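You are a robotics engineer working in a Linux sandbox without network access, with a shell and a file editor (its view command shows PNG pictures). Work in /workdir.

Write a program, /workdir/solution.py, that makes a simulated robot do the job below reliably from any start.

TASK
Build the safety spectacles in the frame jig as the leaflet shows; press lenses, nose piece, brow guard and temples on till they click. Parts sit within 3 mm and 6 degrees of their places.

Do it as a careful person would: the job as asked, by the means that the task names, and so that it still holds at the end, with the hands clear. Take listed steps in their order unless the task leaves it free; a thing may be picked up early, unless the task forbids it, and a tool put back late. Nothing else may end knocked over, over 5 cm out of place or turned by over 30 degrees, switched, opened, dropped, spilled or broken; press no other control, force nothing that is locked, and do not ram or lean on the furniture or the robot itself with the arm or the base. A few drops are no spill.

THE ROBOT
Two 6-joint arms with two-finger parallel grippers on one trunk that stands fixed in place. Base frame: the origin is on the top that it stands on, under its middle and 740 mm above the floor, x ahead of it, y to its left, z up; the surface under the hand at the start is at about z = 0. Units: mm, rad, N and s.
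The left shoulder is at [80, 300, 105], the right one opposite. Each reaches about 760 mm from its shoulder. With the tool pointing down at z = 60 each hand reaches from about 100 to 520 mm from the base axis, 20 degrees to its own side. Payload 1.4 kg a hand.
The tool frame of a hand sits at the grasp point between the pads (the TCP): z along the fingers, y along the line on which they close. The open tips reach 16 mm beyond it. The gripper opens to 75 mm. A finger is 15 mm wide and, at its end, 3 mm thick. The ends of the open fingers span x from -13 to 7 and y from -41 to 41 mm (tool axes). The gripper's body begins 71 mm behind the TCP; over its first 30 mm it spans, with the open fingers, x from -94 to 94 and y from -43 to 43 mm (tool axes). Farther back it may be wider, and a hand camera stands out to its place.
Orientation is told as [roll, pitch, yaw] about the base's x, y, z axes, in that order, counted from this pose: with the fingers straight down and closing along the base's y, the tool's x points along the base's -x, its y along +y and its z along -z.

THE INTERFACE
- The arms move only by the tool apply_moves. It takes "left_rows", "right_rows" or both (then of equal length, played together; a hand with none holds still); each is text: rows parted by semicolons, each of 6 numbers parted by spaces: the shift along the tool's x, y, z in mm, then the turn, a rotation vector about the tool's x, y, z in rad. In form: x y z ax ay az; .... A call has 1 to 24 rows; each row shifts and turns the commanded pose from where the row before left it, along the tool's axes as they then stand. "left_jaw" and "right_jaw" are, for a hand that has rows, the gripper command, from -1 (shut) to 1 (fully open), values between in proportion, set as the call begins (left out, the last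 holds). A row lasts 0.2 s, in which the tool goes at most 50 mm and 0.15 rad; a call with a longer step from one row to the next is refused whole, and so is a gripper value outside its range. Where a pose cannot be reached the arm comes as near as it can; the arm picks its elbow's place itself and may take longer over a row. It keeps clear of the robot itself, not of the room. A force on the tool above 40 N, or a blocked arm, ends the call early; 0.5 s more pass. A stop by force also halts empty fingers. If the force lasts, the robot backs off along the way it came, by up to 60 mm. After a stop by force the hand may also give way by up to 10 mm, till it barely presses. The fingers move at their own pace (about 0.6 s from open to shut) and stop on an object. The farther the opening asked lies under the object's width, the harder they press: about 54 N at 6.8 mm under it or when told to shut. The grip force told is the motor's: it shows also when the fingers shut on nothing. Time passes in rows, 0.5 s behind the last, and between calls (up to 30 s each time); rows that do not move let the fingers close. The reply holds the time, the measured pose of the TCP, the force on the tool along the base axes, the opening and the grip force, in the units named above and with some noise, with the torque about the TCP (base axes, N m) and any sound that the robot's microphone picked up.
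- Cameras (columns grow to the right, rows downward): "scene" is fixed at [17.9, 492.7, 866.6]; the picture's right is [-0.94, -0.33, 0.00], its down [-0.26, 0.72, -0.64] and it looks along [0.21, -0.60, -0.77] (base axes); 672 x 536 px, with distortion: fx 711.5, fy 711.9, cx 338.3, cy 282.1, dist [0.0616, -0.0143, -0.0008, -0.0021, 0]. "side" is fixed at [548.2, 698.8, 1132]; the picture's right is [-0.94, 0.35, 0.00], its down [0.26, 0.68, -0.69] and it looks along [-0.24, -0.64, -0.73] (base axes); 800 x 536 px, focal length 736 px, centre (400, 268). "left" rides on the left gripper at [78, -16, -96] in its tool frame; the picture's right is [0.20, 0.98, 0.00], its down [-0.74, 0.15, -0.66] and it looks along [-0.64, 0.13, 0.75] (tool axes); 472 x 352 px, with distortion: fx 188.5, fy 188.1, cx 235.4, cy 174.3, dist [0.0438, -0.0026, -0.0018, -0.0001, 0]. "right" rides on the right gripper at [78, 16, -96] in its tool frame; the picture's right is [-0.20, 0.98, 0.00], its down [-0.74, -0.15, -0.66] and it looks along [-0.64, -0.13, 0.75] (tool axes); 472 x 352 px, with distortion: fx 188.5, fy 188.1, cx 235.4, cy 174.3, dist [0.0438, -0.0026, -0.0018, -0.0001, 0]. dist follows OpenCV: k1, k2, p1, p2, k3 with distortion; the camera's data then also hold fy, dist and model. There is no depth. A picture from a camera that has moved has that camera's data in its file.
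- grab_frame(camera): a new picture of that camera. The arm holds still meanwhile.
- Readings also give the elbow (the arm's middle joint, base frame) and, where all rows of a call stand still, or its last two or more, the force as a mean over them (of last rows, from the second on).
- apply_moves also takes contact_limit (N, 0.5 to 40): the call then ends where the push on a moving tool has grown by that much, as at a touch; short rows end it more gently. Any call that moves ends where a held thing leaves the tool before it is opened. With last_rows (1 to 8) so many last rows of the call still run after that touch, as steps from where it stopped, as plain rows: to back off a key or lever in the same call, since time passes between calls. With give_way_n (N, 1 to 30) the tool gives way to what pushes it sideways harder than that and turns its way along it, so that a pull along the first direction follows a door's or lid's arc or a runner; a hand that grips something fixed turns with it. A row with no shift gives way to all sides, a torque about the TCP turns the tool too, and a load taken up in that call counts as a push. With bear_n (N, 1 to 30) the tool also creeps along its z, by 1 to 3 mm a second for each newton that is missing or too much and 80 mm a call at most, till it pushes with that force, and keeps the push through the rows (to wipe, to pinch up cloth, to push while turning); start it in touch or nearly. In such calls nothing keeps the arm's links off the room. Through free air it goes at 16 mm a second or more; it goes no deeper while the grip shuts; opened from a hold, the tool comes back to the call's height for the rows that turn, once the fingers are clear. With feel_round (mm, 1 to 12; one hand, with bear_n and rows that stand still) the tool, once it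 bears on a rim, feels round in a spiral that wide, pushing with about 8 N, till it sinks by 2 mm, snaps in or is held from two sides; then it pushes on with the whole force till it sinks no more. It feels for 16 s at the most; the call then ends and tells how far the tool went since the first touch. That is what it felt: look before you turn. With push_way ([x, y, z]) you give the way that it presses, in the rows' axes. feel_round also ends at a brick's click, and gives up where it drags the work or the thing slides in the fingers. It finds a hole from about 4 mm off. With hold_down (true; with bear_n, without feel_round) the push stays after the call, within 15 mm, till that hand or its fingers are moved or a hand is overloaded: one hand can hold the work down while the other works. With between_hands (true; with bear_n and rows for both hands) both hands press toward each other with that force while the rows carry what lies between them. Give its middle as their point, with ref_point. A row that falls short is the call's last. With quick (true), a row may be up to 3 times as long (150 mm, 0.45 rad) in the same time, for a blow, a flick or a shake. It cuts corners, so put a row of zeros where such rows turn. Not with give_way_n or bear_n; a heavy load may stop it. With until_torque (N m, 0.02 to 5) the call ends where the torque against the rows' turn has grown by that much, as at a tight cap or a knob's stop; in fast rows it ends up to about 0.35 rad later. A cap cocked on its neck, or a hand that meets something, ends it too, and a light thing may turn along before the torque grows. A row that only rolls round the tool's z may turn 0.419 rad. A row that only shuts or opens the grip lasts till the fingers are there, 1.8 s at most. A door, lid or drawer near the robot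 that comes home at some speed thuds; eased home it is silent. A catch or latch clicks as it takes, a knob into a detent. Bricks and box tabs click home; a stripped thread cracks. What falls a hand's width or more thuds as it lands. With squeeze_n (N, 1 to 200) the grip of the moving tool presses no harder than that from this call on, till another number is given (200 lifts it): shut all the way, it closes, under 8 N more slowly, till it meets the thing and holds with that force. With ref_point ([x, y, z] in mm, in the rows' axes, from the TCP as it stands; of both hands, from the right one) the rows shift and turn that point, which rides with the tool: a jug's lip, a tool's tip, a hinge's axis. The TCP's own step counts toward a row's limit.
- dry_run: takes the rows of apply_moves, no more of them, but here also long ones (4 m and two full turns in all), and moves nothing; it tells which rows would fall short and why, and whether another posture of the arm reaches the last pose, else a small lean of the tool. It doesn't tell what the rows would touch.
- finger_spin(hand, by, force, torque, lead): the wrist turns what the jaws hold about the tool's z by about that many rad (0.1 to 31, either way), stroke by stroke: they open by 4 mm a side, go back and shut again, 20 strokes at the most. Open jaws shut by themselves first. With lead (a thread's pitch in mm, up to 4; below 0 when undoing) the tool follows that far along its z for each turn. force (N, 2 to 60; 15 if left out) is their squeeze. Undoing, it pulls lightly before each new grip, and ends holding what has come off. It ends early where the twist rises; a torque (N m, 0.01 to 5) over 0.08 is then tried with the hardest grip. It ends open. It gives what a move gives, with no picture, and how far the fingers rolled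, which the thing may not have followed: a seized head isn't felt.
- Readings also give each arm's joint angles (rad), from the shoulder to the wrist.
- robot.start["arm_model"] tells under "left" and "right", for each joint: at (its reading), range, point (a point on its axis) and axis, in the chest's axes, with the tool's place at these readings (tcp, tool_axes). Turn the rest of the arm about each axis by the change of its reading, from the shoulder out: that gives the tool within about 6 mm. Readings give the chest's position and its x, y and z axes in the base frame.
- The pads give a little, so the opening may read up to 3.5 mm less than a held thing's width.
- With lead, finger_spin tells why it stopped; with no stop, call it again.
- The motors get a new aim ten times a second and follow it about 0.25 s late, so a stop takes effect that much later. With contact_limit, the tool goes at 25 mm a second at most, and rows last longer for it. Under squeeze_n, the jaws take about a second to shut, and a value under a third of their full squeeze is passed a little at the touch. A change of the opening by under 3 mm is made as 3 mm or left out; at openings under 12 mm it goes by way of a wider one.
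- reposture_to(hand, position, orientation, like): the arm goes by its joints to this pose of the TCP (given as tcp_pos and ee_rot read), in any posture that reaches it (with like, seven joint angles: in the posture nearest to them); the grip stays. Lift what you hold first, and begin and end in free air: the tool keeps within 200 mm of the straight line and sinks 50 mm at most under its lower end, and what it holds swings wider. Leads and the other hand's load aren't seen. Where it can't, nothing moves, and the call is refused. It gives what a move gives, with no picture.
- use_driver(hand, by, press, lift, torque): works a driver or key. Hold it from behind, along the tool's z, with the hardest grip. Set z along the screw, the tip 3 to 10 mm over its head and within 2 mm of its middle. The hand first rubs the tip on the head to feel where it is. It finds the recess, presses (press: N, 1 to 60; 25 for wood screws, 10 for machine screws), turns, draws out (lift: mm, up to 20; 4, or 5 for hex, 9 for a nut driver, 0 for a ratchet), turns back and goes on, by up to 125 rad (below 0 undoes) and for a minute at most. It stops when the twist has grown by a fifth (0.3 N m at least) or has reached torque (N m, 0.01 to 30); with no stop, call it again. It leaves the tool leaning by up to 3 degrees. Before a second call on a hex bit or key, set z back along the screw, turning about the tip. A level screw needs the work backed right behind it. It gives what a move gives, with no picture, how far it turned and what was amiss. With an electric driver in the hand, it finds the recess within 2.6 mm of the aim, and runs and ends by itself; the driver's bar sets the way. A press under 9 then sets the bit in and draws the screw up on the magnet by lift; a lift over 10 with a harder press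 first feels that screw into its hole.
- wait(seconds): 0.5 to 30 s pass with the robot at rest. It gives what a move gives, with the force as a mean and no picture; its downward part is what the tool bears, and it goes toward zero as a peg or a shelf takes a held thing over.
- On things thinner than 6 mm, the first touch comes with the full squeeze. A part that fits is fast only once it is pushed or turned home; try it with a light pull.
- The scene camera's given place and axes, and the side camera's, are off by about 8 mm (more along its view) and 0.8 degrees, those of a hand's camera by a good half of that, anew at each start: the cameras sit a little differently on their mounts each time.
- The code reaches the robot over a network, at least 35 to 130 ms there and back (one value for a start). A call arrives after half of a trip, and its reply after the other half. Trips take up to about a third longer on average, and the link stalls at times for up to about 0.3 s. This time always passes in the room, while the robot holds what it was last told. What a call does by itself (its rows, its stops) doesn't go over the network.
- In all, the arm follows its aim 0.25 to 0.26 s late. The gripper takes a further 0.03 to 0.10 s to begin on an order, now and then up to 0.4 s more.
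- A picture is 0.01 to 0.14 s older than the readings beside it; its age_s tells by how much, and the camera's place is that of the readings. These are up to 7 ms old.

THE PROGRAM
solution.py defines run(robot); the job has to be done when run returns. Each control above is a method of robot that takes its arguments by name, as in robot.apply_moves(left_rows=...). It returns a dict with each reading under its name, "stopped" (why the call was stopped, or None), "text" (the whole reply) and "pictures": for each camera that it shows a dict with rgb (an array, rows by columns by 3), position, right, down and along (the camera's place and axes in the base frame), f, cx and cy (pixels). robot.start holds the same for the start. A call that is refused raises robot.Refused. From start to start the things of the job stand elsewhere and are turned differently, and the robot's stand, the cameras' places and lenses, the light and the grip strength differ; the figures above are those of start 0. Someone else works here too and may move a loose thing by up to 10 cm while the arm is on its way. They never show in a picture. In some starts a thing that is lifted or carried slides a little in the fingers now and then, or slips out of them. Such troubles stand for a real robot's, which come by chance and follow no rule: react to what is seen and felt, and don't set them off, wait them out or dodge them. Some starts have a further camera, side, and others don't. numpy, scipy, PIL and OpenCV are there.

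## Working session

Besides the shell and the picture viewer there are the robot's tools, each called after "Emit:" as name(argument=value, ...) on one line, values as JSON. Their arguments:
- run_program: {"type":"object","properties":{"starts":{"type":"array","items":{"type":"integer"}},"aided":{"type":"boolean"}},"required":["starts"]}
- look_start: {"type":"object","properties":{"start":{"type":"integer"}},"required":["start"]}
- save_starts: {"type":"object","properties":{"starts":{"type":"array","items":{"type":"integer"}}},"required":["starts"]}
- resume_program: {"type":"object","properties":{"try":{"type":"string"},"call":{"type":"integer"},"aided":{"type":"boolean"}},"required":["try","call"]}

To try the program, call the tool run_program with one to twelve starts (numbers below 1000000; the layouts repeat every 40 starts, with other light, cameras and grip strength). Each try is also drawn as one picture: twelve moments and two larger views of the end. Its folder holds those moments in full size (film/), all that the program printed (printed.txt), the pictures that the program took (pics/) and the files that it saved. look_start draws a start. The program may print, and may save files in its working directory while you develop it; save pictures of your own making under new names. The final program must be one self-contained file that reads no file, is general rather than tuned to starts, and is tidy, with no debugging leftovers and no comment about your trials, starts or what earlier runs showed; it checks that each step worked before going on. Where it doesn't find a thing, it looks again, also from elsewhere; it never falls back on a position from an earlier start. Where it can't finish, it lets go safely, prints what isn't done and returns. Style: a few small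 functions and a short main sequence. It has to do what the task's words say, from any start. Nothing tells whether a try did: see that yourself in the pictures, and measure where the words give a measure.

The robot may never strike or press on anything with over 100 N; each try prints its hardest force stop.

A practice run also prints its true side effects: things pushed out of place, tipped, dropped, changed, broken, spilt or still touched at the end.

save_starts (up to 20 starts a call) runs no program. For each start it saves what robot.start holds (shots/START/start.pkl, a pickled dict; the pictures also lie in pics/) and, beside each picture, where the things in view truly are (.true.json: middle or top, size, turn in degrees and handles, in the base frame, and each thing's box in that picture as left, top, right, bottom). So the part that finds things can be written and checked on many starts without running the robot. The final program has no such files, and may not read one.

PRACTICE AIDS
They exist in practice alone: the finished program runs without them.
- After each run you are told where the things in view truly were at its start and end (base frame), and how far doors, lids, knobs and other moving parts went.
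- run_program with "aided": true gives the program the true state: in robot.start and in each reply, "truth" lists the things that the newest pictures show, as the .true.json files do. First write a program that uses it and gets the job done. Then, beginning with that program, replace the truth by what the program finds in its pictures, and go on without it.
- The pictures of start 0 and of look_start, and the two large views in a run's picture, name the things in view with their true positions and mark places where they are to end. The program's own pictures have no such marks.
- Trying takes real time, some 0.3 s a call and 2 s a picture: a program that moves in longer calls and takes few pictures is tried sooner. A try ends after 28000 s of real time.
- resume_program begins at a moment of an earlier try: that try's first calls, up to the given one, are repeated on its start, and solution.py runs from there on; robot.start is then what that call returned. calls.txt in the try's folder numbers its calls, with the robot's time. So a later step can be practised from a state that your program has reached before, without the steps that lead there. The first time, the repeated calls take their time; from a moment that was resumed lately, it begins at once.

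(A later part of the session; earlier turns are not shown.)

```bash
cd /workdir; cat src/a_geo.py src/b_shapes.py
```

```text
"""Builds the safety spectacles in the frame jig. Lengths are in mm, poses are 4 x 4 matrices."""
from collections import namedtuple
from contextlib import suppress
from functools import partial
from itertools import product

import cv2
import numpy as np
from numpy.linalg import inv, norm
from scipy.optimize import least_squares
from scipy.spatial import cKDTree
from scipy.spatial.transform import Rotation


class Trouble(Exception):
    """A step did not work."""


class NoWay(Trouble):
    """A move could not be planned."""


# ---------------------------------------------------------------- poses

def pose(axes=np.eye(3), at=(0, 0, 0)):
    result = np.eye(4)
    result[:3, :3], result[:3, 3] = axes, at
    return result


def shift(x=0, y=0, z=0):
    return pose(at=(x, y, z))


def turn(x=0, y=0, z=0):
    """A turn by degrees about x, then y, then z."""
    return pose(Rotation.from_euler("xyz", (x, y, z), degrees=True).as_matrix())


def carry(frame, points):
    """Points given in a frame, or in each of several frames, in the base frame."""
    origin = frame[:, None, :3, 3] if frame.ndim > 2 else frame[:3, 3]
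    return np.asarray(points) @ np.swapaxes(frame[..., :3, :3], -1, -2) + origin


def twist(frame, step):
    """The pose shifted by step[:3] and turned about its own origin by the rotation vector step[3:6]."""
    return pose(cv2.Rodrigues(np.array(step[3:6], float))[0] @ frame[:3, :3], frame[:3, 3] + step[:3])


def gap(goal, start):
    """The twist that takes start to goal."""
    spin = Rotation.from_matrix(goal[..., :3, :3] @ np.swapaxes(start[..., :3, :3], -1, -2))
    return np.concatenate([goal[..., :3, 3] - start[..., :3, 3], spin.as_rotvec()], -1)


def apart(one, other):
    """Distance and angle in degrees between two poses."""
    step = gap(one, other)
    return norm(step[:3]), np.degrees(norm(step[3:]))


def flat(place):
    """The pose on the table under a place."""
    return shift(*place[:2, 3]) @ turn(z=np.degrees(np.arctan2(place[1, 0], place[0, 0])))


def doubt(mm, degrees):
    """The twist by which a pose may be off."""
    return np.r_[np.broadcast_to(mm, 3), np.radians(np.broadcast_to(degrees, 3))]


def ramp(value, low, high):
    return np.clip((value - low) / (high - low), 0, 1)


DOWN, UP = turn(y=180), np.array([0, 0, 1])


# ---------------------------------------------------------------- paints

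def tints(colours):
    """Red and blue against green, and the green itself."""
    logs = np.log(colours + 8)
    return logs[..., 0] - logs[..., 1], logs[..., 2] - logs[..., 1], colours[..., 1]


# tone falls from 1 to 0 across a thing's edge; patch tells where a colour is plainly the thing's
Paint = namedtuple("Paint", "tone patch")
NAVY = Paint(lambda red, blue, green: 0.4 * ramp(blue - red, -0.05, 0.3) + 0.6 * ramp(green, 190, 60),
             lambda red, blue, green: (blue > 0.14) & (green < 90))
BLACK = Paint(lambda red, blue, green: ramp(green, 170, 50) * (1 - 0.6 * ramp(blue, 0.15, 0.4)),
              lambda red, blue, green: (abs(blue) < 0.14) & (abs(red) < 0.12) & (green < 88))
GREY = Paint(lambda red, blue, green: ramp(green, 125, 60), BLACK.patch)
WHITE = Paint(lambda red, blue, green: ramp(green, 50, 130), None)
YELLOW = Paint(lambda red, blue, green: ramp(-blue, 0.15, 0.7) * ramp(red, 0.5, 0.35),
               lambda red, blue, green: (blue < -0.35) & (red < 0.3) & (red > 0))
ORANGE = Paint(lambda red, blue, green: ramp(red, 0.1, 0.5), lambda red, blue, green: red > 0.33)
SKY = Paint(lambda red, blue, green: ramp(blue, 0.01, 0.2), lambda red, blue, green: (blue > 0.11) & (green > 72))
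GLOSSY_NAVY = Paint(None, lambda red, blue, green: (blue > 0.085) & (red > -0.06) & (green < 135))
NAVY_AND_ORANGE = Paint(lambda *tint: np.maximum(NAVY.tone(*tint), ORANGE.tone(*tint)),
                        lambda *tint: NAVY.patch(*tint) | GLOSSY_NAVY.patch(*tint) | ORANGE.patch(*tint))

# ---------------------------------------------------------------- shapes
# Parts are drawn as they sit in the frame: x along the brow, y toward the brow, z up.

def oblong(x0, x1, y0, y1):
    return np.array([[x0, y0], [x1, y0], [x1, y1], [x0, y1]], float)


def strip(start, end, width):
    start, end = np.array(start), np.array(end)
    side = (end - start)[::-1] * [1, -1] / norm(end - start) * width / 2
    return np.array([start - side, start + side, end + side, end - side])


def rounded(corners, radii, steps=4):
    corners, outline = np.array(corners, float), []
    for k, radius in enumerate(np.broadcast_to(radii, len(corners))):
        back, on = (leg / norm(leg) for leg in corners[[k - 1, (k + 1) % len(corners)]] - corners[k])
        half = np.arccos(back @ on) / 2
        middle = (back + on) / norm(back + on) / np.sin(half)
        for t in np.linspace(0, 1, steps + 1 if radius else 1):
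            ray = (back * (1 - t) + on * t) / np.tan(half) - middle
            outline.append(corners[k] + radius * (middle + ray / norm(ray)))
    return np.array(outline)


def prism(outline, low, high, holes=(), axes=(0, 1, 2)):
    """A solid as pairs of matching loops: its outline first, then its holes."""
    return [[np.c_[loop, np.full(len(loop), level)][:, axes] for level in (low, high)] for loop in (outline, *holes)]


def mirrored(solids, axis=0):
    return [[[loop * (1 - 2 * np.eye(3)[axis]) for loop in pair] for pair in solid] for solid in solids]


class Shape:
    """Solids, points along their edges, their paint, and the shapes that show in a picture from above and below."""

    def __init__(self, solids, paint=None, spacing=1.5, marks=(), faces=None):
        self.solids, self.paint, self.faces = solids, paint, faces or [[self, *marks]] * 2
        pairs = [pair for solid in solids for pair in solid]
        starts = np.vstack([np.vstack([a, b, a]) for a, b in pairs])
        edges = np.vstack([np.vstack([np.roll(a, -1, 0), np.roll(b, -1, 0), b]) for a, b in pairs]) - starts
        lengths = norm(edges, axis=1)
        counts = np.maximum(1, np.round(lengths / spacing)).astype(int)
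        along = np.concatenate([(np.arange(n) + 0.5) / n for n in counts])
        self.points = np.repeat(starts, counts, 0) + np.repeat(edges, counts, 0) * along[:, None]
        self.directions = np.repeat(edges / lengths[:, None], counts, 0)
        self.low, self.high = starts.min(0), starts.max(0)
        self.middle, self.size = (self.low + self.high) / 2, norm(self.high - self.low)

    def shown(self, place, view):
        return self.faces[int((inv(place) @ view.camera)[2, 3] < 0)]


FRAME_TOP = 26.85


def frame_solids():
    half = rounded([(0, -0.8), (9.1, -0.8), (15.9, -25), (59.7, -25), (62.4, 6.2), (73.7, 6.2), (73.7, 25), (0, 25)],
                   [0, 0, 13, 13, 0, 0, 0, 0])[1:-1]
    outline = np.vstack([half, half[::-1] * [-1, 1]])
    corners = np.array([(11.5, 13.2), (20.4, -18.9), (54.2, -18.9), (56.9, 13.2)])
    opening = rounded(corners, 6.9)
    seat = rounded((corners - corners.mean(0)) * 1.13 + corners.mean(0), 8.9)
    side = [prism(oblong(64.5, 73.7, 6.2, 25), 26.8, 30), prism(oblong(66, 72, 9, 21), 35.2, 37.5),
            prism(rounded(oblong(28.3, 31.7, 19.3, 22.7), 1.6, 1), 26.8, 32)]
    return [prism(outline, 22, 24.2, [opening, opening * [-1, 1]]),
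            prism(outline, 24.2, FRAME_TOP, [seat, seat * [-1, 1]])] + side + mirrored(side)


def lens_shape(side):
    outline = rounded([(-26, 18), (-16.2, -17.8), (21, -17.8), (24, 18)], 8.8) * [side, 1]
    label = Shape([prism(oblong(7.1, 17.1, 3.1, 13.1) * [side, 1], 6.1, 6.11)], WHITE, 0.8)
    top, bottom = (Shape([prism(outline, level, level + 0.01)], BLACK) for level in (5.8, 0.2))
    return Shape([prism(outline, 0, 6)], BLACK, faces=[[top, label], [bottom]])


def nose_solids():
    leg = [prism(strip((4.54, -4.3), (9.95, -20.3), 3), 0, 12)]
    return [prism(rounded(oblong(-6, 6, -6.2, 6), 0.8, 2), 0, 12)] + leg + mirrored(leg)


def guard_solids():
    lengths = (np.linspace(start, start + 26, 4) for start in (-52, -26, 0, 26))
    return [prism(np.vstack([np.c_[x, 12.3 + 6.7 * (x / 52) ** 2], [(x[-1], 0), (x[0], 0)]]), -4, 4, axes=(0, 2, 1))
            for x in lengths]


def shield_shape(side):
    plate = rounded([(6.9, 0), (6.9, 42), (-8.9, 42), (-34.2, 13.8), (-34.2, 0)], [0, 3, 3, 3, 0], 2)
    collar = prism(oblong(-3.3, 4.2, -5.85, 5.85) * [side, 1], 0, 5.6)
    return Shape([prism(plate, 4.2 * side, 5.8 * side, axes=(2, 0, 1)), collar], SKY, 1, marks=[Shape([collar], SKY, 0.4)])


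def temple_solids():
    sideways = (2, 0, 1)
    return [prism(oblong(-3.1, 3.1, -5.7, 5.7), 0, 14),
            prism(np.array([(-5.6, 14), (5.6, 14), (3.1, 76), (-3.1, 76)]), -2.1, 2.1, axes=sideways),
            prism(oblong(-3.6, 3.6, 76, 94), -2.8, 2.8, axes=sideways),
            prism(strip((-1.4, 93), (-16.9, 118), 7.7), -2.8, 2.8, axes=sideways)]


def finger_solids(opening):
    """Both fingers in the tool frame: at each z their far and near x, inner y, and near and far outer y."""
    levels = [(16, -4.2, 6.8, 0, 2.45, 1.3), (0, -17.9, 7, 0, 5.2, 4.2),
              (-12, -28.4, 7.3, 0.7, 7.2, 6), (-58, -72, 7.8, 3.6, 26, 19.5)]
    loops = [np.array([(far, inner, z), (near, inner, z), (near, outer, z), (far, rear, z)]) + (0, opening / 2, 0)
             for z, far, near, inner, outer, rear in levels]
    finger = [[[a, b]] for a, b in zip(loops, loops[1:])]
    return finger + mirrored(finger, 1)


def palm_solids(opening):
    return [prism(oblong(-92, 9, -26 - opening / 2, 26 + opening / 2), -74, -58),
            prism(oblong(-42, 42, -43, 43), -105, -70)]


FRAME = Shape(frame_solids(), NAVY)
RIGHT_LENS, LEFT_LENS = lens_shape(1), lens_shape(-1)
NOSE = Shape(nose_solids(), YELLOW, 1)
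GUARD = Shape(guard_solids(), ORANGE)
RIGHT_SHIELD, LEFT_SHIELD = shield_shape(1), shield_shape(-1)
TEMPLE = Shape(temple_solids(), NAVY_AND_ORANGE, 1, marks=[Shape(temple_solids()[2:], ORANGE, 1)])
```

```bash
cd /workdir; cat src/c_vision.py; 
```

```text
# ---------------------------------------------------------------- vision

FINE = 4  # masks are drawn this many times finer than the picture
BLUR = 0.4  # pixels by which an outline may seem to swell


def camera_pose(picture):
    axes = Rotation.from_matrix(np.c_[picture["right"], picture["down"], picture["along"]])
    return pose(axes.as_matrix(), picture["position"])


def peek(mask, spots):
    columns, rows = np.round(spots).astype(int).T
    return mask[np.clip(rows, 0, mask.shape[0] - 1), np.clip(columns, 0, mask.shape[1] - 1)] > 0


def across(steps):
    return steps[:, ::-1] * [1, -1] / np.maximum(norm(steps, axis=1), 1e-9)[:, None]


class View:
    """A picture and the pose of its camera."""

    def __init__(self, picture, camera):
        self.camera = camera
        self.rgb = picture["rgb"].astype(np.float32)
        bright = self.rgb[self.rgb.min(-1) >= np.percentile(self.rgb.min(-1), 75)]
        self.rgb *= 195 / np.median(bright, 0)
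        self.size = np.array(self.rgb.shape[1::-1])
        self.focal = np.array([picture["f"], picture.get("fy", picture["f"])])
        self.centre = np.array([picture["cx"], picture["cy"]])
        self.lens = np.array(picture.get("dist", np.zeros(5)), float)

    def pixels(self, local):
        k1, k2, p1, p2, k3 = self.lens
        x, y = (local[:, :2] / np.maximum(local[:, 2:], 1)).T
        r = np.minimum(x * x + y * y, 6)
        gain = 1 + r * (k1 + r * (k2 + r * k3))
        return self.centre + self.focal * np.c_[x * gain + 2 * p1 * x * y + p2 * (r + 2 * x * x),
                                                y * gain + 2 * p2 * x * y + p1 * (r + 2 * y * y)]

    def project(self, points):
        return self.pixels(carry(inv(self.camera), points))

    def rays(self, pixels):
        camera = np.array([[self.focal[0], 0, self.centre[0]], [0, self.focal[1], self.centre[1]], [0, 0, 1]])
        flat = cv2.undistortPoints(np.array(pixels, float).reshape(-1, 1, 2), camera, self.lens)[:, 0]
        return np.c_[flat, np.ones(len(flat))] @ self.camera[:3, :3].T

    def ground(self, pixels, level):
        """The points at a level that pixels show."""
        rays = self.rays(pixels)
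        return self.camera[:3, 3] + rays * (level - self.camera[2, 3]) / np.minimum(rays[:, 2:], -1e-3)

    def spots(self, local):
        """Where points in the camera's frame lie in a mask, which has no distortion."""
        return np.clip((local[:, :2] / np.maximum(local[:, 2:], 1) * self.focal + self.centre) * FINE, -3e4, 3e4)

    def mask(self, things):
        """The silhouette of things, each given as solids and a pose."""
        mask = np.zeros(self.size[::-1] * FINE, np.uint8)
        for solids, place in things:
            local = inv(self.camera) @ place
            for solid in solids:
                if carry(local, np.vstack(solid[0]))[:, 2].min() < 5:
                    continue
                pairs = [[np.round(8 * self.spots(carry(local, loop))).astype(np.int32) for loop in pair]
                         for pair in solid]
                for loops in zip(*pairs):
                    cv2.fillPoly(mask, loops, 1, shift=3)
                for a, b in pairs:
                    for wall in np.stack([a, np.roll(a, -1, 0), np.roll(b, -1, 0), b], 1):
                        cv2.fillConvexPoly(mask, wall, 1, shift=3)
        return mask

    def outline(self, shape, place, hidden):
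        """The shape's points that lie on its visible outline, their pixels and their outward normals."""
        local = inv(self.camera) @ place
        points, ahead = carry(local, shape.points), carry(local, shape.points + 0.1 * shape.directions)
        mask, spots, pixels = self.mask([(shape.solids, place)]), self.spots(points), self.pixels(points)
        steps = self.spots(ahead) - spots
        outward = np.where(peek(mask, spots + 1.7 * across(steps)), -1, 1)[:, None]
        normals = across(steps) * outward
        keep = (points[:, 2] > 10) & (pixels > 4).all(1) & (pixels < self.size - 5).all(1)
        keep &= norm(steps, axis=1) * points[:, 2] > 0.03 * FINE * self.focal[0]
        for reach in (-FINE, -1.7, 1.7, 2 * FINE):
            keep &= peek(mask, spots + reach * normals) == (reach < 0)
        for reach in (-2, 0, 2.5):
            keep &= ~peek(hidden, spots + reach * FINE * normals)
        return shape.points[keep], pixels[keep], (across(self.pixels(ahead) - pixels) * outward)[keep]

    def straightened(self):
        """The picture as masks are laid out."""
        flat = (np.mgrid[:self.size[0], :self.size[1]].T.reshape(-1, 2) - self.centre) / self.focal
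        return self.colours(self.pixels(np.c_[flat, np.ones(len(flat))]).reshape(*self.size[::-1], 2))

    def colours(self, pixels):
        pixels = pixels.astype(np.float32)
        return cv2.remap(self.rgb, pixels[..., 0], pixels[..., 1], cv2.INTER_LINEAR, borderMode=cv2.BORDER_REPLICATE)

    def edges(self, tone, pixels, normals, reach):
        """Along each normal, the pixel where the thing's colour ends, and how clear that edge is."""
        if not len(pixels):
            return pixels, np.zeros(0)
        offsets = np.arange(-2 * reach - 5, 2 * reach + 6) / 2
        lines = pixels[:, None] + offsets[:, None] * normals[:, None]
        colours = sum(self.colours(lines + side * across(normals)[:, None]) for side in (-0.7, 0, 0.7)) / 3
        likeness, slope = tone(*tints(colours)), norm(colours[:, 2:] - colours[:, :-2], axis=2)
        slope = (slope[:, :-2] + 2 * slope[:, 1:-1] + slope[:, 2:]) / 4
        before, here, after, offsets = slope[:, 2:-4], slope[:, 3:-3], slope[:, 4:-2], offsets[5:-5]
        clear = np.clip(likeness[:, 2:-8] - likeness[:, 8:-2], 0, 1) * np.minimum(here / 15, 1)
        clear *= (here >= before) & (here >= after)
        best = np.arange(len(pixels)), np.argmax(clear * np.sqrt(here) * np.exp(-0.7 * (offsets / reach) ** 2), 1)
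        bend = np.minimum(before[best] - 2 * here[best] + after[best], -1e-6)
        offset = offsets[best[1]] + np.clip((before[best] - after[best]) / bend, -1, 1) / 4
        return pixels + offset[:, None] * normals, clear[best]


# hidden masks what covers the shape in the view; where gives the shape's pose for the values of a fit
Sight = namedtuple("Sight", "shape view hidden where")


def sights_of(shape, view, hidden, where):
    return [Sight(each, view, hidden, where) for each in shape.shown(where(np.zeros(12)), view)]


class Fit:
    """The values, zero within their doubts, that lay the outlines of shapes on the edges in views.

    felt gives a further miss for the values. place is the first shape's pose; for each sight, counts holds how many
    points of the outline were found, and qualities their share.
    """

    def __init__(self, sights, doubts, reaches=(6, 4, 2, 2), start=(), felt=lambda values: 0):
        self.sights, self.felt = sights, felt
        self.doubts = np.r_[doubts, [BLUR] * len(sights)]
        self.values = np.r_[start, np.zeros(len(self.doubts) - len(start))]
        for reach in reaches:
            self.matches = []
            for shape, view, hidden, where in sights:
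                points, pixels, normals = view.outline(shape, where(self.values), hidden)
                self.matches.append((points, normals, *view.edges(shape.paint.tone, pixels, normals, reach)))
            for scale in (reach / 2, reach / 3, reach / 4):
                self.improve(scale)
        found = [(np.abs(misses) < 0.8) & (match[-1] > 0.08) for misses, match in zip(self.misses(), self.matches)]
        self.counts = np.array([each.sum() for each in found])
        self.qualities = self.counts / [max(len(each), 12) for each in found]
        self.share = self.counts.sum() / max(sum(map(len, found)), 12)
        self.place, self.quality, self.score = sights[0].where(self.values), self.qualities[0], self.counts @ self.qualities

    def misses(self, step=0):
        values = self.values + step
        return [((sight.view.project(carry(sight.where(values), points)) - edges) * normals).sum(1) + swell
                for sight, (points, normals, edges, _), swell in zip(self.sights, self.matches, values[-len(self.sights):])]

    def improve(self, scale):
        steps = np.vstack([0 * self.doubts, np.diag(self.doubts) / 1000])
        misses, *moved = (np.concatenate([*self.misses(step), [self.felt(self.values + step)]]) for step in steps)
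        slopes, clear = (moved - misses) * 1000, np.concatenate([match[-1] for match in self.matches])
        weights = np.minimum(3 * clear, 1) * (clear > 0.08) / (1 + (misses[:-1] / scale) ** 2) ** 2 / max(scale, 1) ** 2
        weighted = slopes * np.r_[weights, 1]
        pull = weighted @ misses + self.values / self.doubts
        self.values = self.values - self.doubts * np.linalg.solve(weighted @ slopes.T + np.eye(len(pull)), pull)


def around(mm):
    return np.vstack([np.zeros(3), mm * np.eye(3), -mm * np.eye(3)])


def best_fit(sights, doubts, starts, **options):
    """The best of the fits that begin at several values."""
    rough = max((Fit(sights, doubts, (10, 6, 3), start, **options) for start in starts), key=lambda fit: fit.score)
    return Fit(sights, doubts, (3, 2, 2), rough.values, **options)


def fit_near(shape, view, hidden, guess, doubts, mm):
    """The best fit of a shape from starts so many mm around a guess."""
    return best_fit(sights_of(shape, view, hidden, partial(twist, guess)), doubts, around(mm))


# A patch of paint: pixels on its rim, their span, the ray through its middle, and each pixel's distance from the paint.
Patch = namedtuple("Patch", "view hidden rim span ray distance")


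def patches(view, hidden, shape, allowed):
    """The patches over allowed ground that have a shape's paint and about its size."""
    covered = cv2.dilate(hidden[::FINE, ::FINE], np.ones((3, 3)))
    painted = shape.paint.patch(*tints(cv2.GaussianBlur(view.straightened(), (0, 0), 0.7))) & (covered == 0)
    painted = cv2.morphologyEx(painted.astype(np.uint8), cv2.MORPH_OPEN, np.ones((2, 2)))
    painted = cv2.morphologyEx(painted, cv2.MORPH_CLOSE, np.ones((4, 4)))
    rims = [rim for rim in cv2.findContours(painted, cv2.RETR_EXTERNAL, cv2.CHAIN_APPROX_NONE)[0] if len(rim) > 16]
    distance = cv2.distanceTransform(cv2.drawContours(1 - covered, rims, -1, 0, -1), cv2.DIST_L2, 3)
    for rim in (rim[:, 0] for rim in rims):
        ray = view.camera[:3, :3] @ np.r_[((rim.min(0) + rim.max(0)) / 2 - view.centre) / view.focal, 1]
        depth, span = (view.camera[2, 3] - 15) / max(-ray[2], 0.01), norm(np.ptp(rim, axis=0))
        free = rim[~peek(cv2.dilate(covered, np.ones((3, 3))), rim)]
        if (ray[2] < -0.2 and len(free) > max(10, 0.55 * len(rim)) and 0.3 < span * depth / view.focal[0] / shape.size < 2.6
                and allowed(view.camera[:3, 3] + ray * depth)):
            yield Patch(view, hidden, free[::len(free) // 50 + 1], span, ray / norm(ray), distance)


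def cloud_spots(view, points, places):
    clouds = carry(inv(view.camera) @ places, points)
    return view.spots(clouds.reshape(-1, 3)).reshape(len(places), -1, 2) / FINE


def centred(points, places, patches):
    """The places, shifted so that the points lie amid the patches. With a single patch they keep their level."""
    places, eye, ray = places.copy(), patches[0].view.camera[:3, 3], patches[0].ray
    middles = carry(places, points).mean(1)
    places[:, :3, 3] += eye + ray * (middles[:, 2:] - eye[2]) / ray[2] - middles
    sideways = [np.eye(3) - np.outer(patch.ray, patch.ray) for patch in patches]
    for _ in range(3):
        pull = 0
        for (view, _, _, _, ray, _), side in zip(patches, sideways):
            spots, local = cloud_spots(view, points, places), carry(inv(view.camera) @ places, points).mean(1)
            off = view.spots(ray[None] @ view.camera[:3, :3] * 100) / FINE - (spots.min(1) + spots.max(1)) / 2
            pull += off * local[:, 2:] / view.focal @ view.camera[:3, :2].T @ side
        places[:, :3, 3] += pull @ inv(sum(sideways) + np.diag([0, 0, 0.02]))
    return places


def misfits(points, places, patches):
    """How badly the points match the patches at each place, as a share of their span."""
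    costs = 0
    for view, _, rim, span, _, distance in patches:
        spots = cloud_spots(view, points, places)
        columns, rows = np.clip(spots, 0, view.size - 1).round().astype(int).T
        costs += (distance[rows, columns].mean(0) + [cKDTree(each).query(rim)[0].mean() for each in spots]) / span
    return costs / len(patches)


def lay(shape, rest, patches, dice=None):
    """The misfits and places, best first, of a shape turned in a rest to match patches. With dice it may lean."""
    points = shape.shown(rest, patches[0].view)[0].points
    points = points[::len(points) // 200 + 1]
    yaws = np.linspace(0, 360, max(30, int(0.6 * shape.size)), endpoint=False)
    places = centred(points, np.array([turn(z=yaw) @ rest for yaw in yaws]), patches)
    costs = misfits(points, places, patches)
    costs += (costs > np.minimum(np.roll(costs, 1), np.roll(costs, -1))) * 0.03
    for spread in (1, 0.8, 0.6, 0.4, 0.25, 0.15) if dice else ():
        best = places[np.argsort(costs)[:8]] @ shift(*shape.middle)
        steps = dice.normal(0, spread * doubt(shape.size / 12, [22, 22, 10]), (30, 6)) * np.linspace(0, 1, 30)[:, None]
        places = np.array([twist(place, step) for place in best for step in steps]) @ shift(*-shape.middle)
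        sunk = np.maximum(-2 - carry(places, points)[..., 2].min(1), 0)
        costs = misfits(points, places, patches) + sunk / shape.size / 2
    return [(costs[k], places[k]) for k in np.argsort(costs)]


def spot(view, hidden, shape, rests, allowed):
    """Fits of a shape, lying in one of its rests, to the patches of its paint."""
    fits = []
    for patch in patches(view, hidden, shape, allowed):
        matches = sorted((match for rest in rests for match in lay(shape, rest, [patch])), key=lambda match: match[0])
        for misfit, place in (match for match in matches[:5] if match[0] < 0.25):
            fit = Fit(sights_of(shape, view, hidden, partial(twist, place)), doubt([9, 9, 4], [2, 2, 12]), (5, 3, 2, 2))
            fit.misfit, fit.patch = misfit, patch
            fits.append(fit)
    return sorted(fits, key=lambda fit: fit.misfit - (fit.quality + fit.share) / 8)
```

```bash
cd /workdir; cat src/d_arm.py; 
```

```text
# ---------------------------------------------------------------- arms

JOINTS = [0, 1, 3, 4, 5, 6]
SHOULDER, WRIST = np.eye(6)[1], np.array([0, 0, 0, 1, 1, 1])
GAIN = np.array([80, 80, 80, 10, 10, 10]) * 1e3  # N mm for each rad that a joint is off its aim
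DRAG = np.array([5, 6, 14, 13, 12, 12]) * 1e-3  # rad by which friction keeps an unloaded joint behind its aim
WRIST_BALLS = np.array([(80, 0, -104, 30), (77, 0, -131, 38), (0, 0, -112, 46), (0, 0, -145, 38),
                        (0, 42, -85, 22), (0, -42, -85, 22)], float)
LINK_RADIUS = 38
TIPS = shift(1.4, 0, 16)
FLEX = 0.6  # mm by which the arm gives, unseen by its joints, in a light touch


def lowest_tip(tool):
    """Where the shut fingertips meet a level face."""
    return TIPS @ shift(x=-5.5 * np.clip(tool[2, 0] / 0.1, -1, 1))


def hand_balls(opening):
    """Centres and radii of balls that cover the wrist, the fingers and the palm."""
    loops = [a + (b - a) * t for solid in finger_solids(opening) for a, b in solid for t in (0, 1 / 3, 2 / 3, 0.99)]
    fingers = [np.linspace(loop[k], loop[k + 1], int(np.ptp(loop[:, 0]) ** 0.5) + 1) for loop in loops for k in (0, 2)]
    palm = [*product(np.linspace(-92, 40, 12), np.linspace(-1, 1, 7), [-71]), *product([-88], np.linspace(-1, 1, 9), [-62])]
    points = np.vstack(fingers + [(x, y * (26 + opening / 2 if x < 10 else 43), z) for x, y, z in palm])
    return np.vstack([WRIST_BALLS[:, :3], points]), np.r_[WRIST_BALLS[:, 3], 0.06 * (16 - points[:, 2])]


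class Arm:
    """One arm. Its joint angles are the true ones as far as they are known: the readings plus bias."""

    def __init__(self, robot, side):
        self.robot, self.side, self.reply = robot, side, robot.start
        model, chest = robot.start["arm_model"][side], np.array(robot.start["chest position"])
        self.zero, self.limits, self.pivots, axes = (np.array(model[key], float)[JOINTS]
                                                     for key in ("at", "range", "point", "axis"))
        self.pivots, self.axes = self.pivots + chest, axes / norm(axes, axis=1)[:, None]
        self.home = pose(Rotation.from_matrix(np.array(model["tool_axes"]).T).as_matrix(), model["tcp"] + chest)
        self.bias, self.base = np.zeros(6), np.eye(4)
        self.lags = {way: np.zeros(6) for way in (-1, 0, 1)}  # how far joints rest off their aim, by the way they came
        self.eye = inv(self.reading()) @ camera_pose(robot.start["pictures"][side])  # the camera's pose on the tool
        self.aim, self.synced = self.reading(), False  # the pose last sent, and whether the robot still aims at it
        self.other = None
        self.seen = []  # joint readings, and the frame's pose before the camera at them
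        self.load = self.grip = self.held = None  # the part in the fingers, the grip meant, and its pose in the tool
        self.clicks = 0  # how often the present part was heard to snap in, less how often it popped out

    def move_base(self, move):
        """Takes on an error of the base's pose."""
        self.pivots, self.axes = carry(move, self.pivots), self.axes @ move[:3, :3].T
        self.home, self.aim, self.base = move @ self.home, move @ self.aim, move @ self.base

    def chain(self, angles):
        """Tool poses, joint pivots and joint axes for rows of joint angles."""
        angles = np.atleast_2d(angles)
        links, pivots, axes = np.tile(np.eye(4), (len(angles), 1, 1)), [], []
        for change, pivot, axis in zip((angles - self.zero).T, self.pivots, self.axes):
            pivots.append(links[:, :3, :3] @ pivot + links[:, :3, 3])
            axes.append(links[:, :3, :3] @ axis)
            step = np.tile(np.eye(4), (len(angles), 1, 1))
            step[:, :3, :3] = Rotation.from_rotvec(change[:, None] * axis).as_matrix()
            step[:, :3, 3] = pivot - step[:, :3, :3] @ pivot
            links = links @ step
        return links @ self.home, np.stack(pivots, 1), np.stack(axes, 1)

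    def tool(self, angles=None):
        return self.chain(self.angles() if angles is None else angles)[0][0]

    def rates(self, angles, point):
        """How a point that rides with the tool shifts and turns with each joint."""
        _, pivots, axes = self.chain(angles)
        return np.c_[np.cross(axes[0], point - pivots[0]), axes[0]].T

    def solve(self, tools, seed=None):
        """Joint angles for tool poses, and how far they stay from their limits (negative: out of reach)."""
        tools = np.reshape(tools, (-1, 4, 4))
        angles = np.tile([0, 0.45, 1.4, 1.2, 1.57, 0] if seed is None else seed, (len(tools), 1))
        if seed is None:
            bearing = np.arctan2(*(tools[:, :2, 3] - 150 * tools[:, :2, 2] - self.pivots[0, :2]).T[::-1])
            angles[:, 0] = bearing * self.axes[0, 2]
            angles[:, 5] = (bearing - np.arctan2(-tools[:, 0, 1], tools[:, 1, 1])) * self.axes[0, 2]
        for _ in range(30):
            now, pivots, axes = self.chain(angles)
            miss = gap(tools, now) * [1, 1, 1, 200, 200, 200]
            if np.abs(miss).max() < 1e-3:
                break
            rates = np.concatenate([np.cross(axes, now[:, None, :3, 3] - pivots), 200 * axes], 2)
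            step = np.linalg.solve(rates @ rates.transpose(0, 2, 1) + np.eye(6), rates @ miss[..., None])[..., 0]
            angles += step / np.maximum(1, np.abs(step).max(1) / 0.4)[:, None]
        angles[:, 5] = (angles[:, 5] + np.pi) % (2 * np.pi) - np.pi
        room = np.minimum(angles - self.bias - self.limits[:, 0], self.limits[:, 1] - angles + self.bias).min(1)
        room = np.minimum(room, np.minimum(2.7 - angles[:, 2], 1.3 - np.abs(angles[:, 4] - np.pi / 2)))
        return angles, np.where(norm(miss, axis=1) < 0.5, room, -1)

    def reach(self, tool):
        (angles,), (spare,) = self.solve(tool)
        if spare < 0:
            raise NoWay(f"out of the {self.side} arm's reach")
        return angles

    def reading(self):
        axes = Rotation.from_euler("xyz", self.reply[self.side + "_ee_rot"]).as_matrix()
        return self.base @ pose(axes, self.reply[self.side + "_tcp_pos"]) @ DOWN

    def angles(self):
        return self.solve(self.reading(), np.array(self.reply[self.side + "_joint angles"])[JOINTS])[0][0] + self.bias

    def opening(self):
        return self.reply[self.side + "_gripper_width"]

    def body(self, angles, opening, loaded=True):
        """Centres and radii of balls that cover the links, the hand and its load."""
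        tools, pivots, _ = self.chain(angles)
        points, radii = hand_balls(opening)
        load = carry(self.held, self.load.shape.points[::12]) if self.load and loaded else np.zeros((0, 3))
        links = np.stack([pivots[:, k] + (pivots[:, k + 1] - pivots[:, k]) * t for k, count in enumerate((1, 6, 6, 2))
                          for t in np.arange(count) / count], 1)
        return (np.hstack([links, carry(tools, np.vstack([points, load]))]),
                np.r_[np.full(15, LINK_RADIUS), radii, np.zeros(len(load))])

    def drag(self, angles):
        """How far friction keeps each joint behind its aim. The shoulder's grows as the arm reaches out."""
        return DRAG + SHOULDER * 3.5e-5 * norm((self.chain(angles)[1][0, 4] - self.pivots[0])[:2])

    def play(self, angles, opening=None, **options):
        """Sends the aim through rows of joint angles."""
        if opening is not None:
            options[self.side + "_jaw"] = float(np.clip(opening / 37.5 - 1, -1, 1))
        if not self.synced:
            self.resync()
        rows = []
        for aim in self.chain(np.array(angles) - self.bias + self.lags[0])[0]:
            step = gap(inv(self.aim) @ aim, np.eye(4))
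            count = int(max(norm(step[:3]) / 48, norm(step[3:]) / 0.145)) + 1
            back = Rotation.from_rotvec(np.outer(np.arange(count), -step[3:] / count))
            rows += [" ".join(f"{value:.5f}" for value in np.r_[moved, step[3:]] / count)
                     for moved in back.apply(step[:3])]
            self.aim = aim
        for first in range(0, len(rows), 24):
            problem = self.send(**{self.side + "_rows": "; ".join(rows[first:first + 24])}, **options)
            if problem:
                self.resync()
                raise Trouble(f"{self.side} arm: {problem}")

    def send(self, **arguments):
        """Makes one call and tells what went wrong in it, if anything."""
        try:
            self.reply = self.other.reply = self.robot.apply_moves(**arguments)
        except self.robot.Refused as refusal:
            return str(refusal)
        stopped = self.listen(self.reply)["stopped"] or ""
        if self.load and ("left the tool" in stopped or self.opening() < 0.3 * self.grip.width):
            part, self.load = self.load, None
            part.place, part.lost_at = None, (self.tool() @ TIPS)[:3, 3] * [1, 1, 0]
            return f"the {part.name} has slipped out"
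        return stopped or ("out of reach" if "out of reach" in self.reply["text"] else None)

    def listen(self, reply):
        heard = str(reply.get("heard"))
        self.clicks += heard.count("snap") - heard.count("pop")
        if reply.get("heard"): print("   heard", self.robot.n, heard)  #D
        return reply

    def resync(self):
        """Sets the robot's aim to the present pose, so that it is known. That shifts the other arm's aim too."""
        self.aim, self.synced, self.other.synced = self.reading(), True, False
        position, orientation, like = (self.reply[f"{self.side}_{key}"] for key in ("tcp_pos", "ee_rot", "joint angles"))
        with suppress(self.robot.Refused):
            self.reply = self.robot.reposture_to(hand=self.side, position=position, orientation=orientation, like=like)

    def between(self, start, goal, pace):
        """Joint angles on the way from start to goal, so many mm apart."""
        probe = self.chain(np.linspace(start, goal, 9))[0]
        steps = gap(probe[1:], probe[:-1])
        length = 8 * max(norm(steps[:, :3], axis=1).max(), 250 * norm(steps[:, 3:], axis=1).max())
        return list(np.linspace(start, goal, int(length / pace) + 2)[1:])

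    def ways_out(self, angles):
        """These joint angles, and others at which the tool is drawn back or lifted."""
        tool = self.tool(angles)
        steps = product((30, 60, 100), (UP, -tool[:3, 2], 0.6 * (UP - tool[:3, 2]), 0.7 * (tool[:3, 0] - tool[:3, 2])))
        ends, spare = self.solve([shift(*length * way) @ tool for length, way in steps], angles)
        return np.vstack([angles, angles, ends[spare > 0.03]])

    def glide(self, tool, pace=8):
        """Moves the tool on a straight line, aiming past the joints' friction."""
        start = self.angles()
        here = self.tool(start)
        step = gap(tool, here)
        count = int(max(norm(step[:3]), 200 * norm(step[3:])) / pace) + 1
        way, spare = self.solve([twist(here, step * t) for t in np.linspace(0, 1, count + 1)[1:]], start)
        if spare.min() < -0.25:
            raise NoWay(f"out of the {self.side} arm's reach")
        way = np.clip(way, *(self.limits.T + self.bias + [[0.03], [-0.03]]))
        way += self.drag(way[-1]) * np.clip((way[-1] - start) / 0.004, -1, 1)
        self.play([*way, way[-1]])

    def rise(self, height, pace=8):
        self.glide(shift(z=height) @ self.tool(), pace)

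    def jaws(self, opening, squeeze=200):
        """Opens or shuts the fingers and waits till they rest."""
        self.play([self.angles()] * 4, opening, squeeze_n=squeeze)
        for _ in range(5):
            before = self.opening()
            if abs(before - opening) < 1:
                break
            self.play([self.angles()] * 2)
            if abs(self.opening() - before) < 0.3:
                break

    def landing(self, angles, rider, level):
        """The joint angles after the shoulder alone has taken a pose that rides with the tool to a level."""
        for _ in range(3):
            point = (self.tool(angles) @ rider)[:3, 3]
            angles = angles + SHOULDER * (level - point[2]) / self.rates(angles, point)[2, 1]
        return angles

    def nudge(self, goal, joints=1, clear=UP):
        """Sets some joints finely. They stick, so each takes a run-up, from the clear side, and its lag is learnt."""
        drag = self.drag(goal)
        ways = joints * np.where(clear @ self.rates(goal, (self.tool(goal) @ TIPS)[:3, 3])[:3] > 50, -1, 1)
        back = goal - ways * (1.7 * drag + 0.007)
        ahead = goal + ways * drag + sum(self.lags[way] * (ways == way) for way in (-1, 1))
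        self.play([back, back, ahead, ahead])
        miss = np.clip(goal - self.angles(), -0.006, 0.006)
        for way, lags in self.lags.items():
            self.lags[way] = np.clip(lags + 0.2 * miss * ((ways == way) | (way == 0)), -0.008, 0.008)

    def hover(self, tool, rider, height):
        """The joint angles from which the shoulder alone, sinking the rider by that height, takes the tool to a pose."""
        return self.landing(self.reach(tool), rider, (tool @ rider)[2, 3] + height)

    def line_up(self, rider, goal, within, clear=UP):
        """Sets the wrist so that a landing takes the rider to within so many mm of the goal."""
        rest = self.angles()
        for attempt in range(6):
            landing = self.landing(self.angles(), rider, goal[2, 3])
            place = self.tool(landing) @ rider
            rates = self.rates(landing, place[:3, 3])
            rates = (rates - np.outer(rates[:, 1], rates[2] / rates[2, 1]))[[0, 1, 5], 3:]
            change = np.r_[0, 0, 0, np.linalg.solve(rates, gap(goal, place)[[0, 1, 5]])]
            joints = WRIST * (np.abs(change) > within * (1 + attempt / 4) / np.array([1, 1, 1, 240, 190, 35]))
            if not attempt: miss = gap(goal, place)[[0, 1, 5]] * [1, 1, 57.3]  #D
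            if not joints.any():
                break
            self.nudge(np.where(WRIST, self.angles() + joints * np.clip(change, -0.04, 0.04), rest), joints, clear)
        print("     line", self.robot.n, attempt, miss, gap(goal, place)[[0, 1, 5]] * [1, 1, 57.3], (self.lags[0] * 1e3).round(), (self.lags[1] * 1e3).round())  #D

    def level(self, rider):
        return (self.tool() @ rider)[2, 3]

    def land(self, rider, level):
        """Takes the rider to a level by the shoulder alone, while friction holds the other joints."""
        start = self.angles()
        goal = self.landing(start, rider, level)
        drag = SHOULDER * self.drag(goal) * np.sign(goal - start)
        self.play([angles + drag for angles in self.between(start, goal, 2) + [goal]])

    def settle(self, rider, level):
        """Lands the rider at a level, and again from above if it has come to rest far from it. Tells how far it is."""
        for attempt in range(3):
            if attempt:
                self.land(rider, level + 8)
            self.land(rider, level)
            print("     settle", self.robot.n, round(self.level(rider) - level, 2))  #D
            if abs(self.level(rider) - level) < 2:
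                break
        return self.level(rider) - level

    def feel(self, rider, high, low):
        """Lands the rider at ever lower levels. Tells whether something has held it up."""
        start = self.angles()
        step = -0.008 * self.rates(start, (self.tool() @ rider)[:3, 3])[2, 1]
        self.land(rider, high)
        for level in np.arange(high - step, low - 2 * step, -step):
            before = self.level(rider)
            self.play([self.landing(start, rider, level) + SHOULDER * self.drag(start)] * 2)
            print("      feel", self.robot.n, round(before, 2), round(level, 1), round(self.level(rider), 2), self.reply[self.side + "_wrist_force"])  #D
            if self.level(rider) > max(level + 1.4 * step, before - 0.4 * step):
                return True
            if self.level(rider) < low:
                break
        return False

    def push(self, start, rider, force):
        """Bears straight down with about that force on a rider that is held up at these joint angles."""
        strain = SHOULDER * self.drag(start) - force * self.rates(start, (self.tool(start) @ rider)[:3, 3])[2] / GAIN
        self.play([start + strain * share for share in (0.8, 0.9, 1, 1)])

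    def look(self):
        picture = self.listen(self.robot.grab_frame(camera=self.side))["pictures"][self.side]
        return View(picture, self.tool() @ self.eye)
```

```bash
cd /workdir; cat src/e_bench.py; 
```

```text
# ---------------------------------------------------------------- parts

# The tool's pose in the part's frame, the part's width there, and by how much the fingers come at it askew.
Grip = namedtuple("Grip", "tool width cost skew", defaults=[np.eye(4)])
ACROSS_X, ACROSS_Y, ACROSS_Z = turn(z=90) @ DOWN, DOWN, turn(x=90) @ DOWN
UPRIGHT, UPSIDE_DOWN = [np.eye(4)], [turn(y=180)]
ROUGH, DIAGONAL = 20, 40  # the costs of a grip that only serves to move a part, and of one on its corners
ON_EDGE, ON_SIDE = [turn(x=90), turn(x=-90)], [turn(y=90), turn(y=-90)]


def block(*sides):
    return prism(oblong(*sides[:4]), *sides[4:])


def boxes(solids, place):
    """Each solid's bounding box, as the way into its frame and its half sizes."""
    corners = [np.vstack(solid[0]) for solid in solids]
    return [(inv(place @ shift(*(each.min(0) + each.max(0)) / 2)), np.ptp(each, axis=0) / 2) for each in corners]


def clearance(blocks, centres, radii=0):
    """How far each row of balls stays from the boxes."""
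    room = np.full(centres.shape[:-2], np.inf)
    for inward, half in blocks:
        outside = np.abs(carry(inward, centres)) - half
        distance = norm(np.maximum(outside, 0), axis=-1) + np.minimum(outside.max(-1), 0)
        room = np.minimum(room, (distance - radii).min(-1))
    return room


def on_table(shape, place):
    return shift(z=-carry(place, shape.points)[:, 2].min()) @ place


def pinches(shape, point, facing, width, cost, pitches=range(0, 360, 10)):
    """The grips with the fingertips at a point in which nothing wider comes between the fingers."""
    for pitch, roll in product(pitches, (0, 180)):
        tool = shift(*point) @ facing @ turn(y=pitch) @ turn(z=roll) @ inv(TIPS)
        x, y, z = carry(inv(tool), shape.points).T
        between = (z < 17) & (x < 8) & (x > 0.86 * (z - 16) - 5.5)
        if (np.abs(y[between]) < width / 2 + 0.8).all() and (z > -52).all():
            yield Grip(tool, width, cost)


class Part:
    """A part and its seat in the frame.

    Its feet meet the peg or rim at entry mm over the seat, and it is on once they have sunk from there by sink.
    A low part is then pressed on its crown. spots tell where it may be pinched, turns how it may lie, stages how it
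    may be set down to be taken anew, and stand is the board that it waits on.
    """

    def __init__(self, name, shape, seat, entry, sink, spots, turns, stages=(), feet=((0, 0, 0),), crown=None,
                 stand=(), squeeze=200, clicks=True):
        self.name, self.shape, self.seat, self.entry, self.sink = name, shape, shift(*seat), entry, sink
        self.feet, self.crown, self.stand, self.squeeze, self.clicks = feet, crown, stand, squeeze, clicks
        self.rests, self.stages = ([on_table(shape, each) for each in ways] for ways in (turns, stages))
        self.place, self.lost_at, self.fitted, self.handled, self.misses = None, None, False, False, 0
        self.grips = [grip for spot in spots for grip in pinches(shape, *spot)]

    def middle(self):
        return carry(self.place, self.shape.middle)

    def stands(self):
        """Whether it is still on its board."""
        return bool(self.stand) and not self.handled

    def ways_to_lie(self):
        on_stand = [shift(z=-self.stand[0][0][0][0, 2])] if self.stand else []
        return on_stand if self.stands() else on_stand + self.rests

    def settled(self, place):
        """The nearest pose in which it lies in one of its ways, at its own level if that is plainly higher."""
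        rests = [flat(place @ inv(rest)) @ rest for rest in self.ways_to_lie()]
        rest = min(rests, key=lambda rest: sum(apart(rest, place)))
        off = carry(place, self.shape.middle) - carry(rest, self.shape.middle)
        return shift(*off * [1, 1, off[2] > 5 and not self.stands()]) @ rest


def lens(name, shape, side):
    spots = [((x * side, 0, z), ACROSS_Y, 35.8, x / 20 + z / 4) for x in (5, 8) for z in (2.3, 3)]
    spots += [((x, 0, 3), ACROSS_Z, 6, ROUGH) for x in (-14, 14)]
    feet = [(x * side, -17.8, 0) for x in (-9, 14)]
    stand = [block(-46, 46, -42, 150, -20, -12), block(-11, 11, -11, 11, -12, -1)]
    return Part(name, shape, (35 * side, -2.85, 24.2), 2.4, 0, spots, UPRIGHT + UPSIDE_DOWN, UPRIGHT, feet, 5.6, stand)


def nose_piece():
    spots = [((0, y, z), ACROSS_X, 12, abs(z - 5) / 3 + y / 2) for y in (0, 2, 4) for z in (5, 7)]
    spots += [((x, y, 6), ACROSS_Z, 12, ROUGH + abs(x) / 2) for x, y in ((0, -2), (0, 2), (8, -15), (-8, -15))]
    spots += [((0, -14, z), ACROSS_X, 22.8, ROUGH + 1) for z in (4, 8)]
    for yaw, y in product(range(15, 180, 15), (-6, -1, 4)):
        points = carry(turn(z=-yaw), NOSE.points)
        span = points[np.abs(points[:, 1] - y) < 6, 0]
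        middle = carry(turn(z=yaw), ((span.min() + span.max()) / 2, y, 5))
        spots.append((middle, turn(z=yaw) @ ACROSS_X, np.ptp(span), DIAGONAL + np.ptp(span) / 10, (-30, -15, 0, 15, 30, 180)))
    turns = UPRIGHT + [turn(x=-90), turn(y=90) @ turn(z=-12), turn(y=-90) @ turn(z=12)]
    return Part("nose piece", NOSE, (0, 6.8, 26.85), 6.15, 2, spots, turns, turns + UPSIDE_DOWN, crown=12, squeeze=16)


def brow_guard():
    spots = [((x, 0, 6), ACROSS_Y, 8, abs(abs(x) - 22) / 10) for x in (-42, -27, -22, 22, 27, 42)]
    spots += [((x, y, 6.4), ACROSS_Z, 12.8, 1) for x in (-8, 0, 8) for y in (-1.5, 1.5)]
    turns = UPRIGHT + UPSIDE_DOWN + ON_EDGE
    return Part("brow guard", GUARD, (0, 21, 26.85), 5.15, 1.5, spots, turns, (), [(-30, 0, 0), (30, 0, 0)], 12.3)


PEG = [block(-46, 46, -40, 40, -8, 0), block(-1.3, 1.3, -3, 3, 0, 12)]


def shield(name, shape, side):
    spots = [((5 * side, y, z), ACROSS_X, 1.6, cost)
             for y, z, cost in ((-2, 26, 0), (-8, 18, 1), (-20, 10, 2), (-27, 7, ROUGH), (0, 36, ROUGH))]
    spots += [((5 * side, -13.6, 5), ACROSS_Y, 41.1, ROUGH + 4), ((4.5 * side, 2, 21), ACROSS_Z, 42, ROUGH),
              ((side, 0, 2.8), ACROSS_Z, 5.6, ROUGH), ((side, 0, 2.8), ACROSS_Y, 11.7, ROUGH)]
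    on_collar = turn(y=-90 * side) @ twist(np.eye(4), np.array([0, 0, 0, 0, -0.183, -0.204]) * side)
    return Part(name, shape, (69 * side, 15, 37.5), 20.5, 5, spots, UPRIGHT + [turn(y=90 * side), on_collar],
                UPRIGHT, stand=PEG, clicks=False)


def temple(name, side):
    spots = [((0, 0, z), facing, width, cost + abs(z - 45) / 20) for z in (30, 45, 60)
             for facing, width, cost in ((ACROSS_X, 4.2, 0), (ACROSS_Y, 12.3 - z / 12.4, 3))]
    spots += [((0, 0, z), ACROSS_Y, width, ROUGH) for z, width in ((7, 11.4), (85, 7.2))]
    spots += [((0, 0, z), ACROSS_X, width, ROUGH) for z, width in ((7, 6.2), (85, 5.6))]
    return Part(name, TEMPLE, (69 * side, 15, 44.5), 13.5, 5, spots, ON_SIDE + [turn(x=-91.5), turn(x=83)], stand=PEG)


def all_parts():
    """The parts in the leaflet's order."""
    return [lens("right lens", RIGHT_LENS, 1), lens("left lens", LEFT_LENS, -1), nose_piece(), brow_guard(),
            shield("right shield", RIGHT_SHIELD, 1), shield("left shield", LEFT_SHIELD, -1),
            temple("right temple", 1), temple("left temple", -1)]


# ---------------------------------------------------------------- the bench

# Fixed things around the frame, in its axes.
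HINGE = [block(64.5, 73.7, 6.2, 25, 26, 37.5), block(67.7, 70.3, 12.1, 17.9, 37, 58), block(28, 32, 19, 23, 26, 32)]
JIG = [block(-88, 88, -39, 39, 0, 8), block(-78, 78, -29, 29, 8, 26.8), block(-1.6, 1.6, 4, 9.6, 26, 33)]
JIG_STOPS = [block(31, 45, -34, -25.3, 8, 26.8), block(-45, -31, -34, -25.3, 8, 26.8)]
ROOM = [block(-2000, 2000, -2000, 2000, -100, 0), block(-2000, 2000, 390, 500, 0, 900),
        block(330, 500, -2000, 2000, 0, 900),
        block(-900, -330, -150, 400, 0, 45), block(-900, -330, 185, 400, 0, 280)]
LEAFLET = boxes([block(-260, 260, -2, 330, -200, 0)], shift(y=186) @ turn(x=54))
UNSEEN = [block(105, 600, -200, 200, 0, 135), block(-600, -105, -200, 200, 0, 135)]
UNKNOWN = [block(0, 900, -900, 900, -100, 135), block(520, 900, -900, 900, 0, 280), block(0, 900, -600, -415, 0, 900)]
BASES = [block(22, 98, 198, 402, 0, 12), block(22, 98, 262, 338, 0, 70)]
BASES += mirrored(BASES, 1)
MAST = [block(-30, 70, -50, 50, 0, 110), block(-10, 50, -30, 30, 0, 900)]


def between_bodies(body, other):
    """How far each pose of one arm's balls stays from the other arm's."""
    (centres, radii), ((fixed,), sizes) = body, other
    big = sizes > 10
    balls = norm(centres[:, :, None] - fixed[big], axis=3) - sizes[big]
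    points = cKDTree(fixed[~big]).query(centres, distance_upper_bound=120)[0] - 3
    return (np.minimum(balls.min(2), points) - radii).min(1)


class Bench:
    """The two arms and what is known of the things around them."""

    def __init__(self, robot):
        self.robot, self.right, self.left = robot, Arm(robot, "right"), Arm(robot, "left")
        self.right.other, self.left.other = self.left, self.right
        self.parts = all_parts()
        self.frame = None
        self.unseen = UNSEEN  # where tall things may stand that are not yet found
        self.stands = {}
        self.dice = np.random.default_rng(0)

    def twins(self, part):
        return [twin for twin in self.parts if twin is not part and twin.shape.paint is part.shape.paint]

    def note(self, part, place):
        part.place = place
        if part.stands() and place is not None:
            self.stands[part] = boxes(part.stand, place)

    def blocks(self, without=None):
        if self.frame is None:
            return boxes(MAST + UNKNOWN, np.eye(4))
        blocks = boxes(JIG + ROOM + HINGE + mirrored(HINGE) + self.unseen, self.frame) + boxes(MAST + BASES[::2], np.eye(4))
        blocks += [(inward @ inv(self.frame), half) for inward, half in LEAFLET] + sum(self.stands.values(), [])
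        for part in self.parts:
            if part.place is not None and part is not without:
                blocks += boxes(part.shape.solids, part.place)
        return blocks

    def room(self, arm, angles, opening, without=None, other=None):
        """How far the arm stays from the things, from itself and from the other arm, for rows of joint angles."""
        centres, radii = arm.body(angles, opening, arm.load is not without)
        own = (norm(centres[:, 15:, None] - centres[:, None, :6], axis=3).min(2) - radii[15:]).min(1) - LINK_RADIUS
        other = other or arm.other.body(arm.other.angles(), arm.other.opening())
        return np.min([clearance(self.blocks(without), centres[:, 3:], radii[3:]), own - 6,
                       between_bodies((centres, radii), other)], 0)

    def route(self, arm, goal, opening):
        """Joint angles at the corners of a clear way to the goal."""
        start, dice = arm.angles(), self.dice
        ends, tips = self.room(arm, [start, goal], opening) - 1, arm.chain([start, goal])[0][:, None, :3, 3]
        exits = [arm.ways_out(end) for end in (start, goal)]
        for trial in range(500):
            size = min(trial / 80, 1)
            first, last = (dice.choice(each) for each in exits)
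            lift = dice.uniform([-0.2, -1, -0.7, -0.7, 0, 0], [0.2, 0, 0.7, 0.7, 0, 0]) * size
            lead = dice.uniform(0, 1, 6) ** 2 * size * (last - first)
            bends = np.clip([first + lift + lead * (trial % 2), last + lift - lead * (trial % 3 == 0)],
                            *(arm.limits.T + arm.bias + [[0.04], [-0.04]]))
            corners = [start, first, *bends[:2 * (trial > 8)], last, goal] if trial else [start, goal]
            way = np.vstack([arm.between(a, b, 12) for a, b in zip(corners, corners[1:])])
            need = np.minimum((ends[:, None] + 0.15 * norm(arm.chain(way)[0][:, :3, 3] - tips, axis=2)).min(0), 16)
            if all((self.room(arm, way[k::4], opening) >= need[k::4]).all() for k in (2, 0, 1, 3) if k < len(way)):
                return corners
        raise NoWay(f"no clear way for the {arm.side} arm")

    def travel(self, arm, goal):
        corners, rows = self.route(arm, goal, arm.opening()), []
        for start, end in zip(corners, corners[1:]):
            past = end + arm.drag(end) * np.clip((end - start) / 0.02, -1, 1)
            rows += arm.between(start, past, 32) + [past] if (end != start).any() or not rows else []
        arm.play(rows)
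        arm.synced = False

    def open(self, arm, opening):
        """Opens the empty fingers, higher up if they would meet something here."""
        for _ in range(3):
            if min(self.room(arm, [arm.angles()], each)[0] for each in np.linspace(arm.opening(), opening, 9)) > 6:
                break
            arm.rise(15)
        arm.jaws(opening)

    def parking(self, arm):
        """Joint angles at which an arm is out of the other's way and out of the cameras' view."""
        options = np.array([(swing, 0.1, 1.2, 0.8, np.pi / 2, 0) for swing in (-0.5, -0.25, 0, 0.1)])
        centres, radii = arm.body(options, 75, loaded=False)
        return options[np.argmax(np.minimum(clearance(self.blocks(), centres[:, 7:], radii[7:]), 30))]

    def park(self, arm):
        if np.abs(self.parking(arm) - arm.angles()).max() > 0.1:
            self.travel(arm, self.parking(arm))
```

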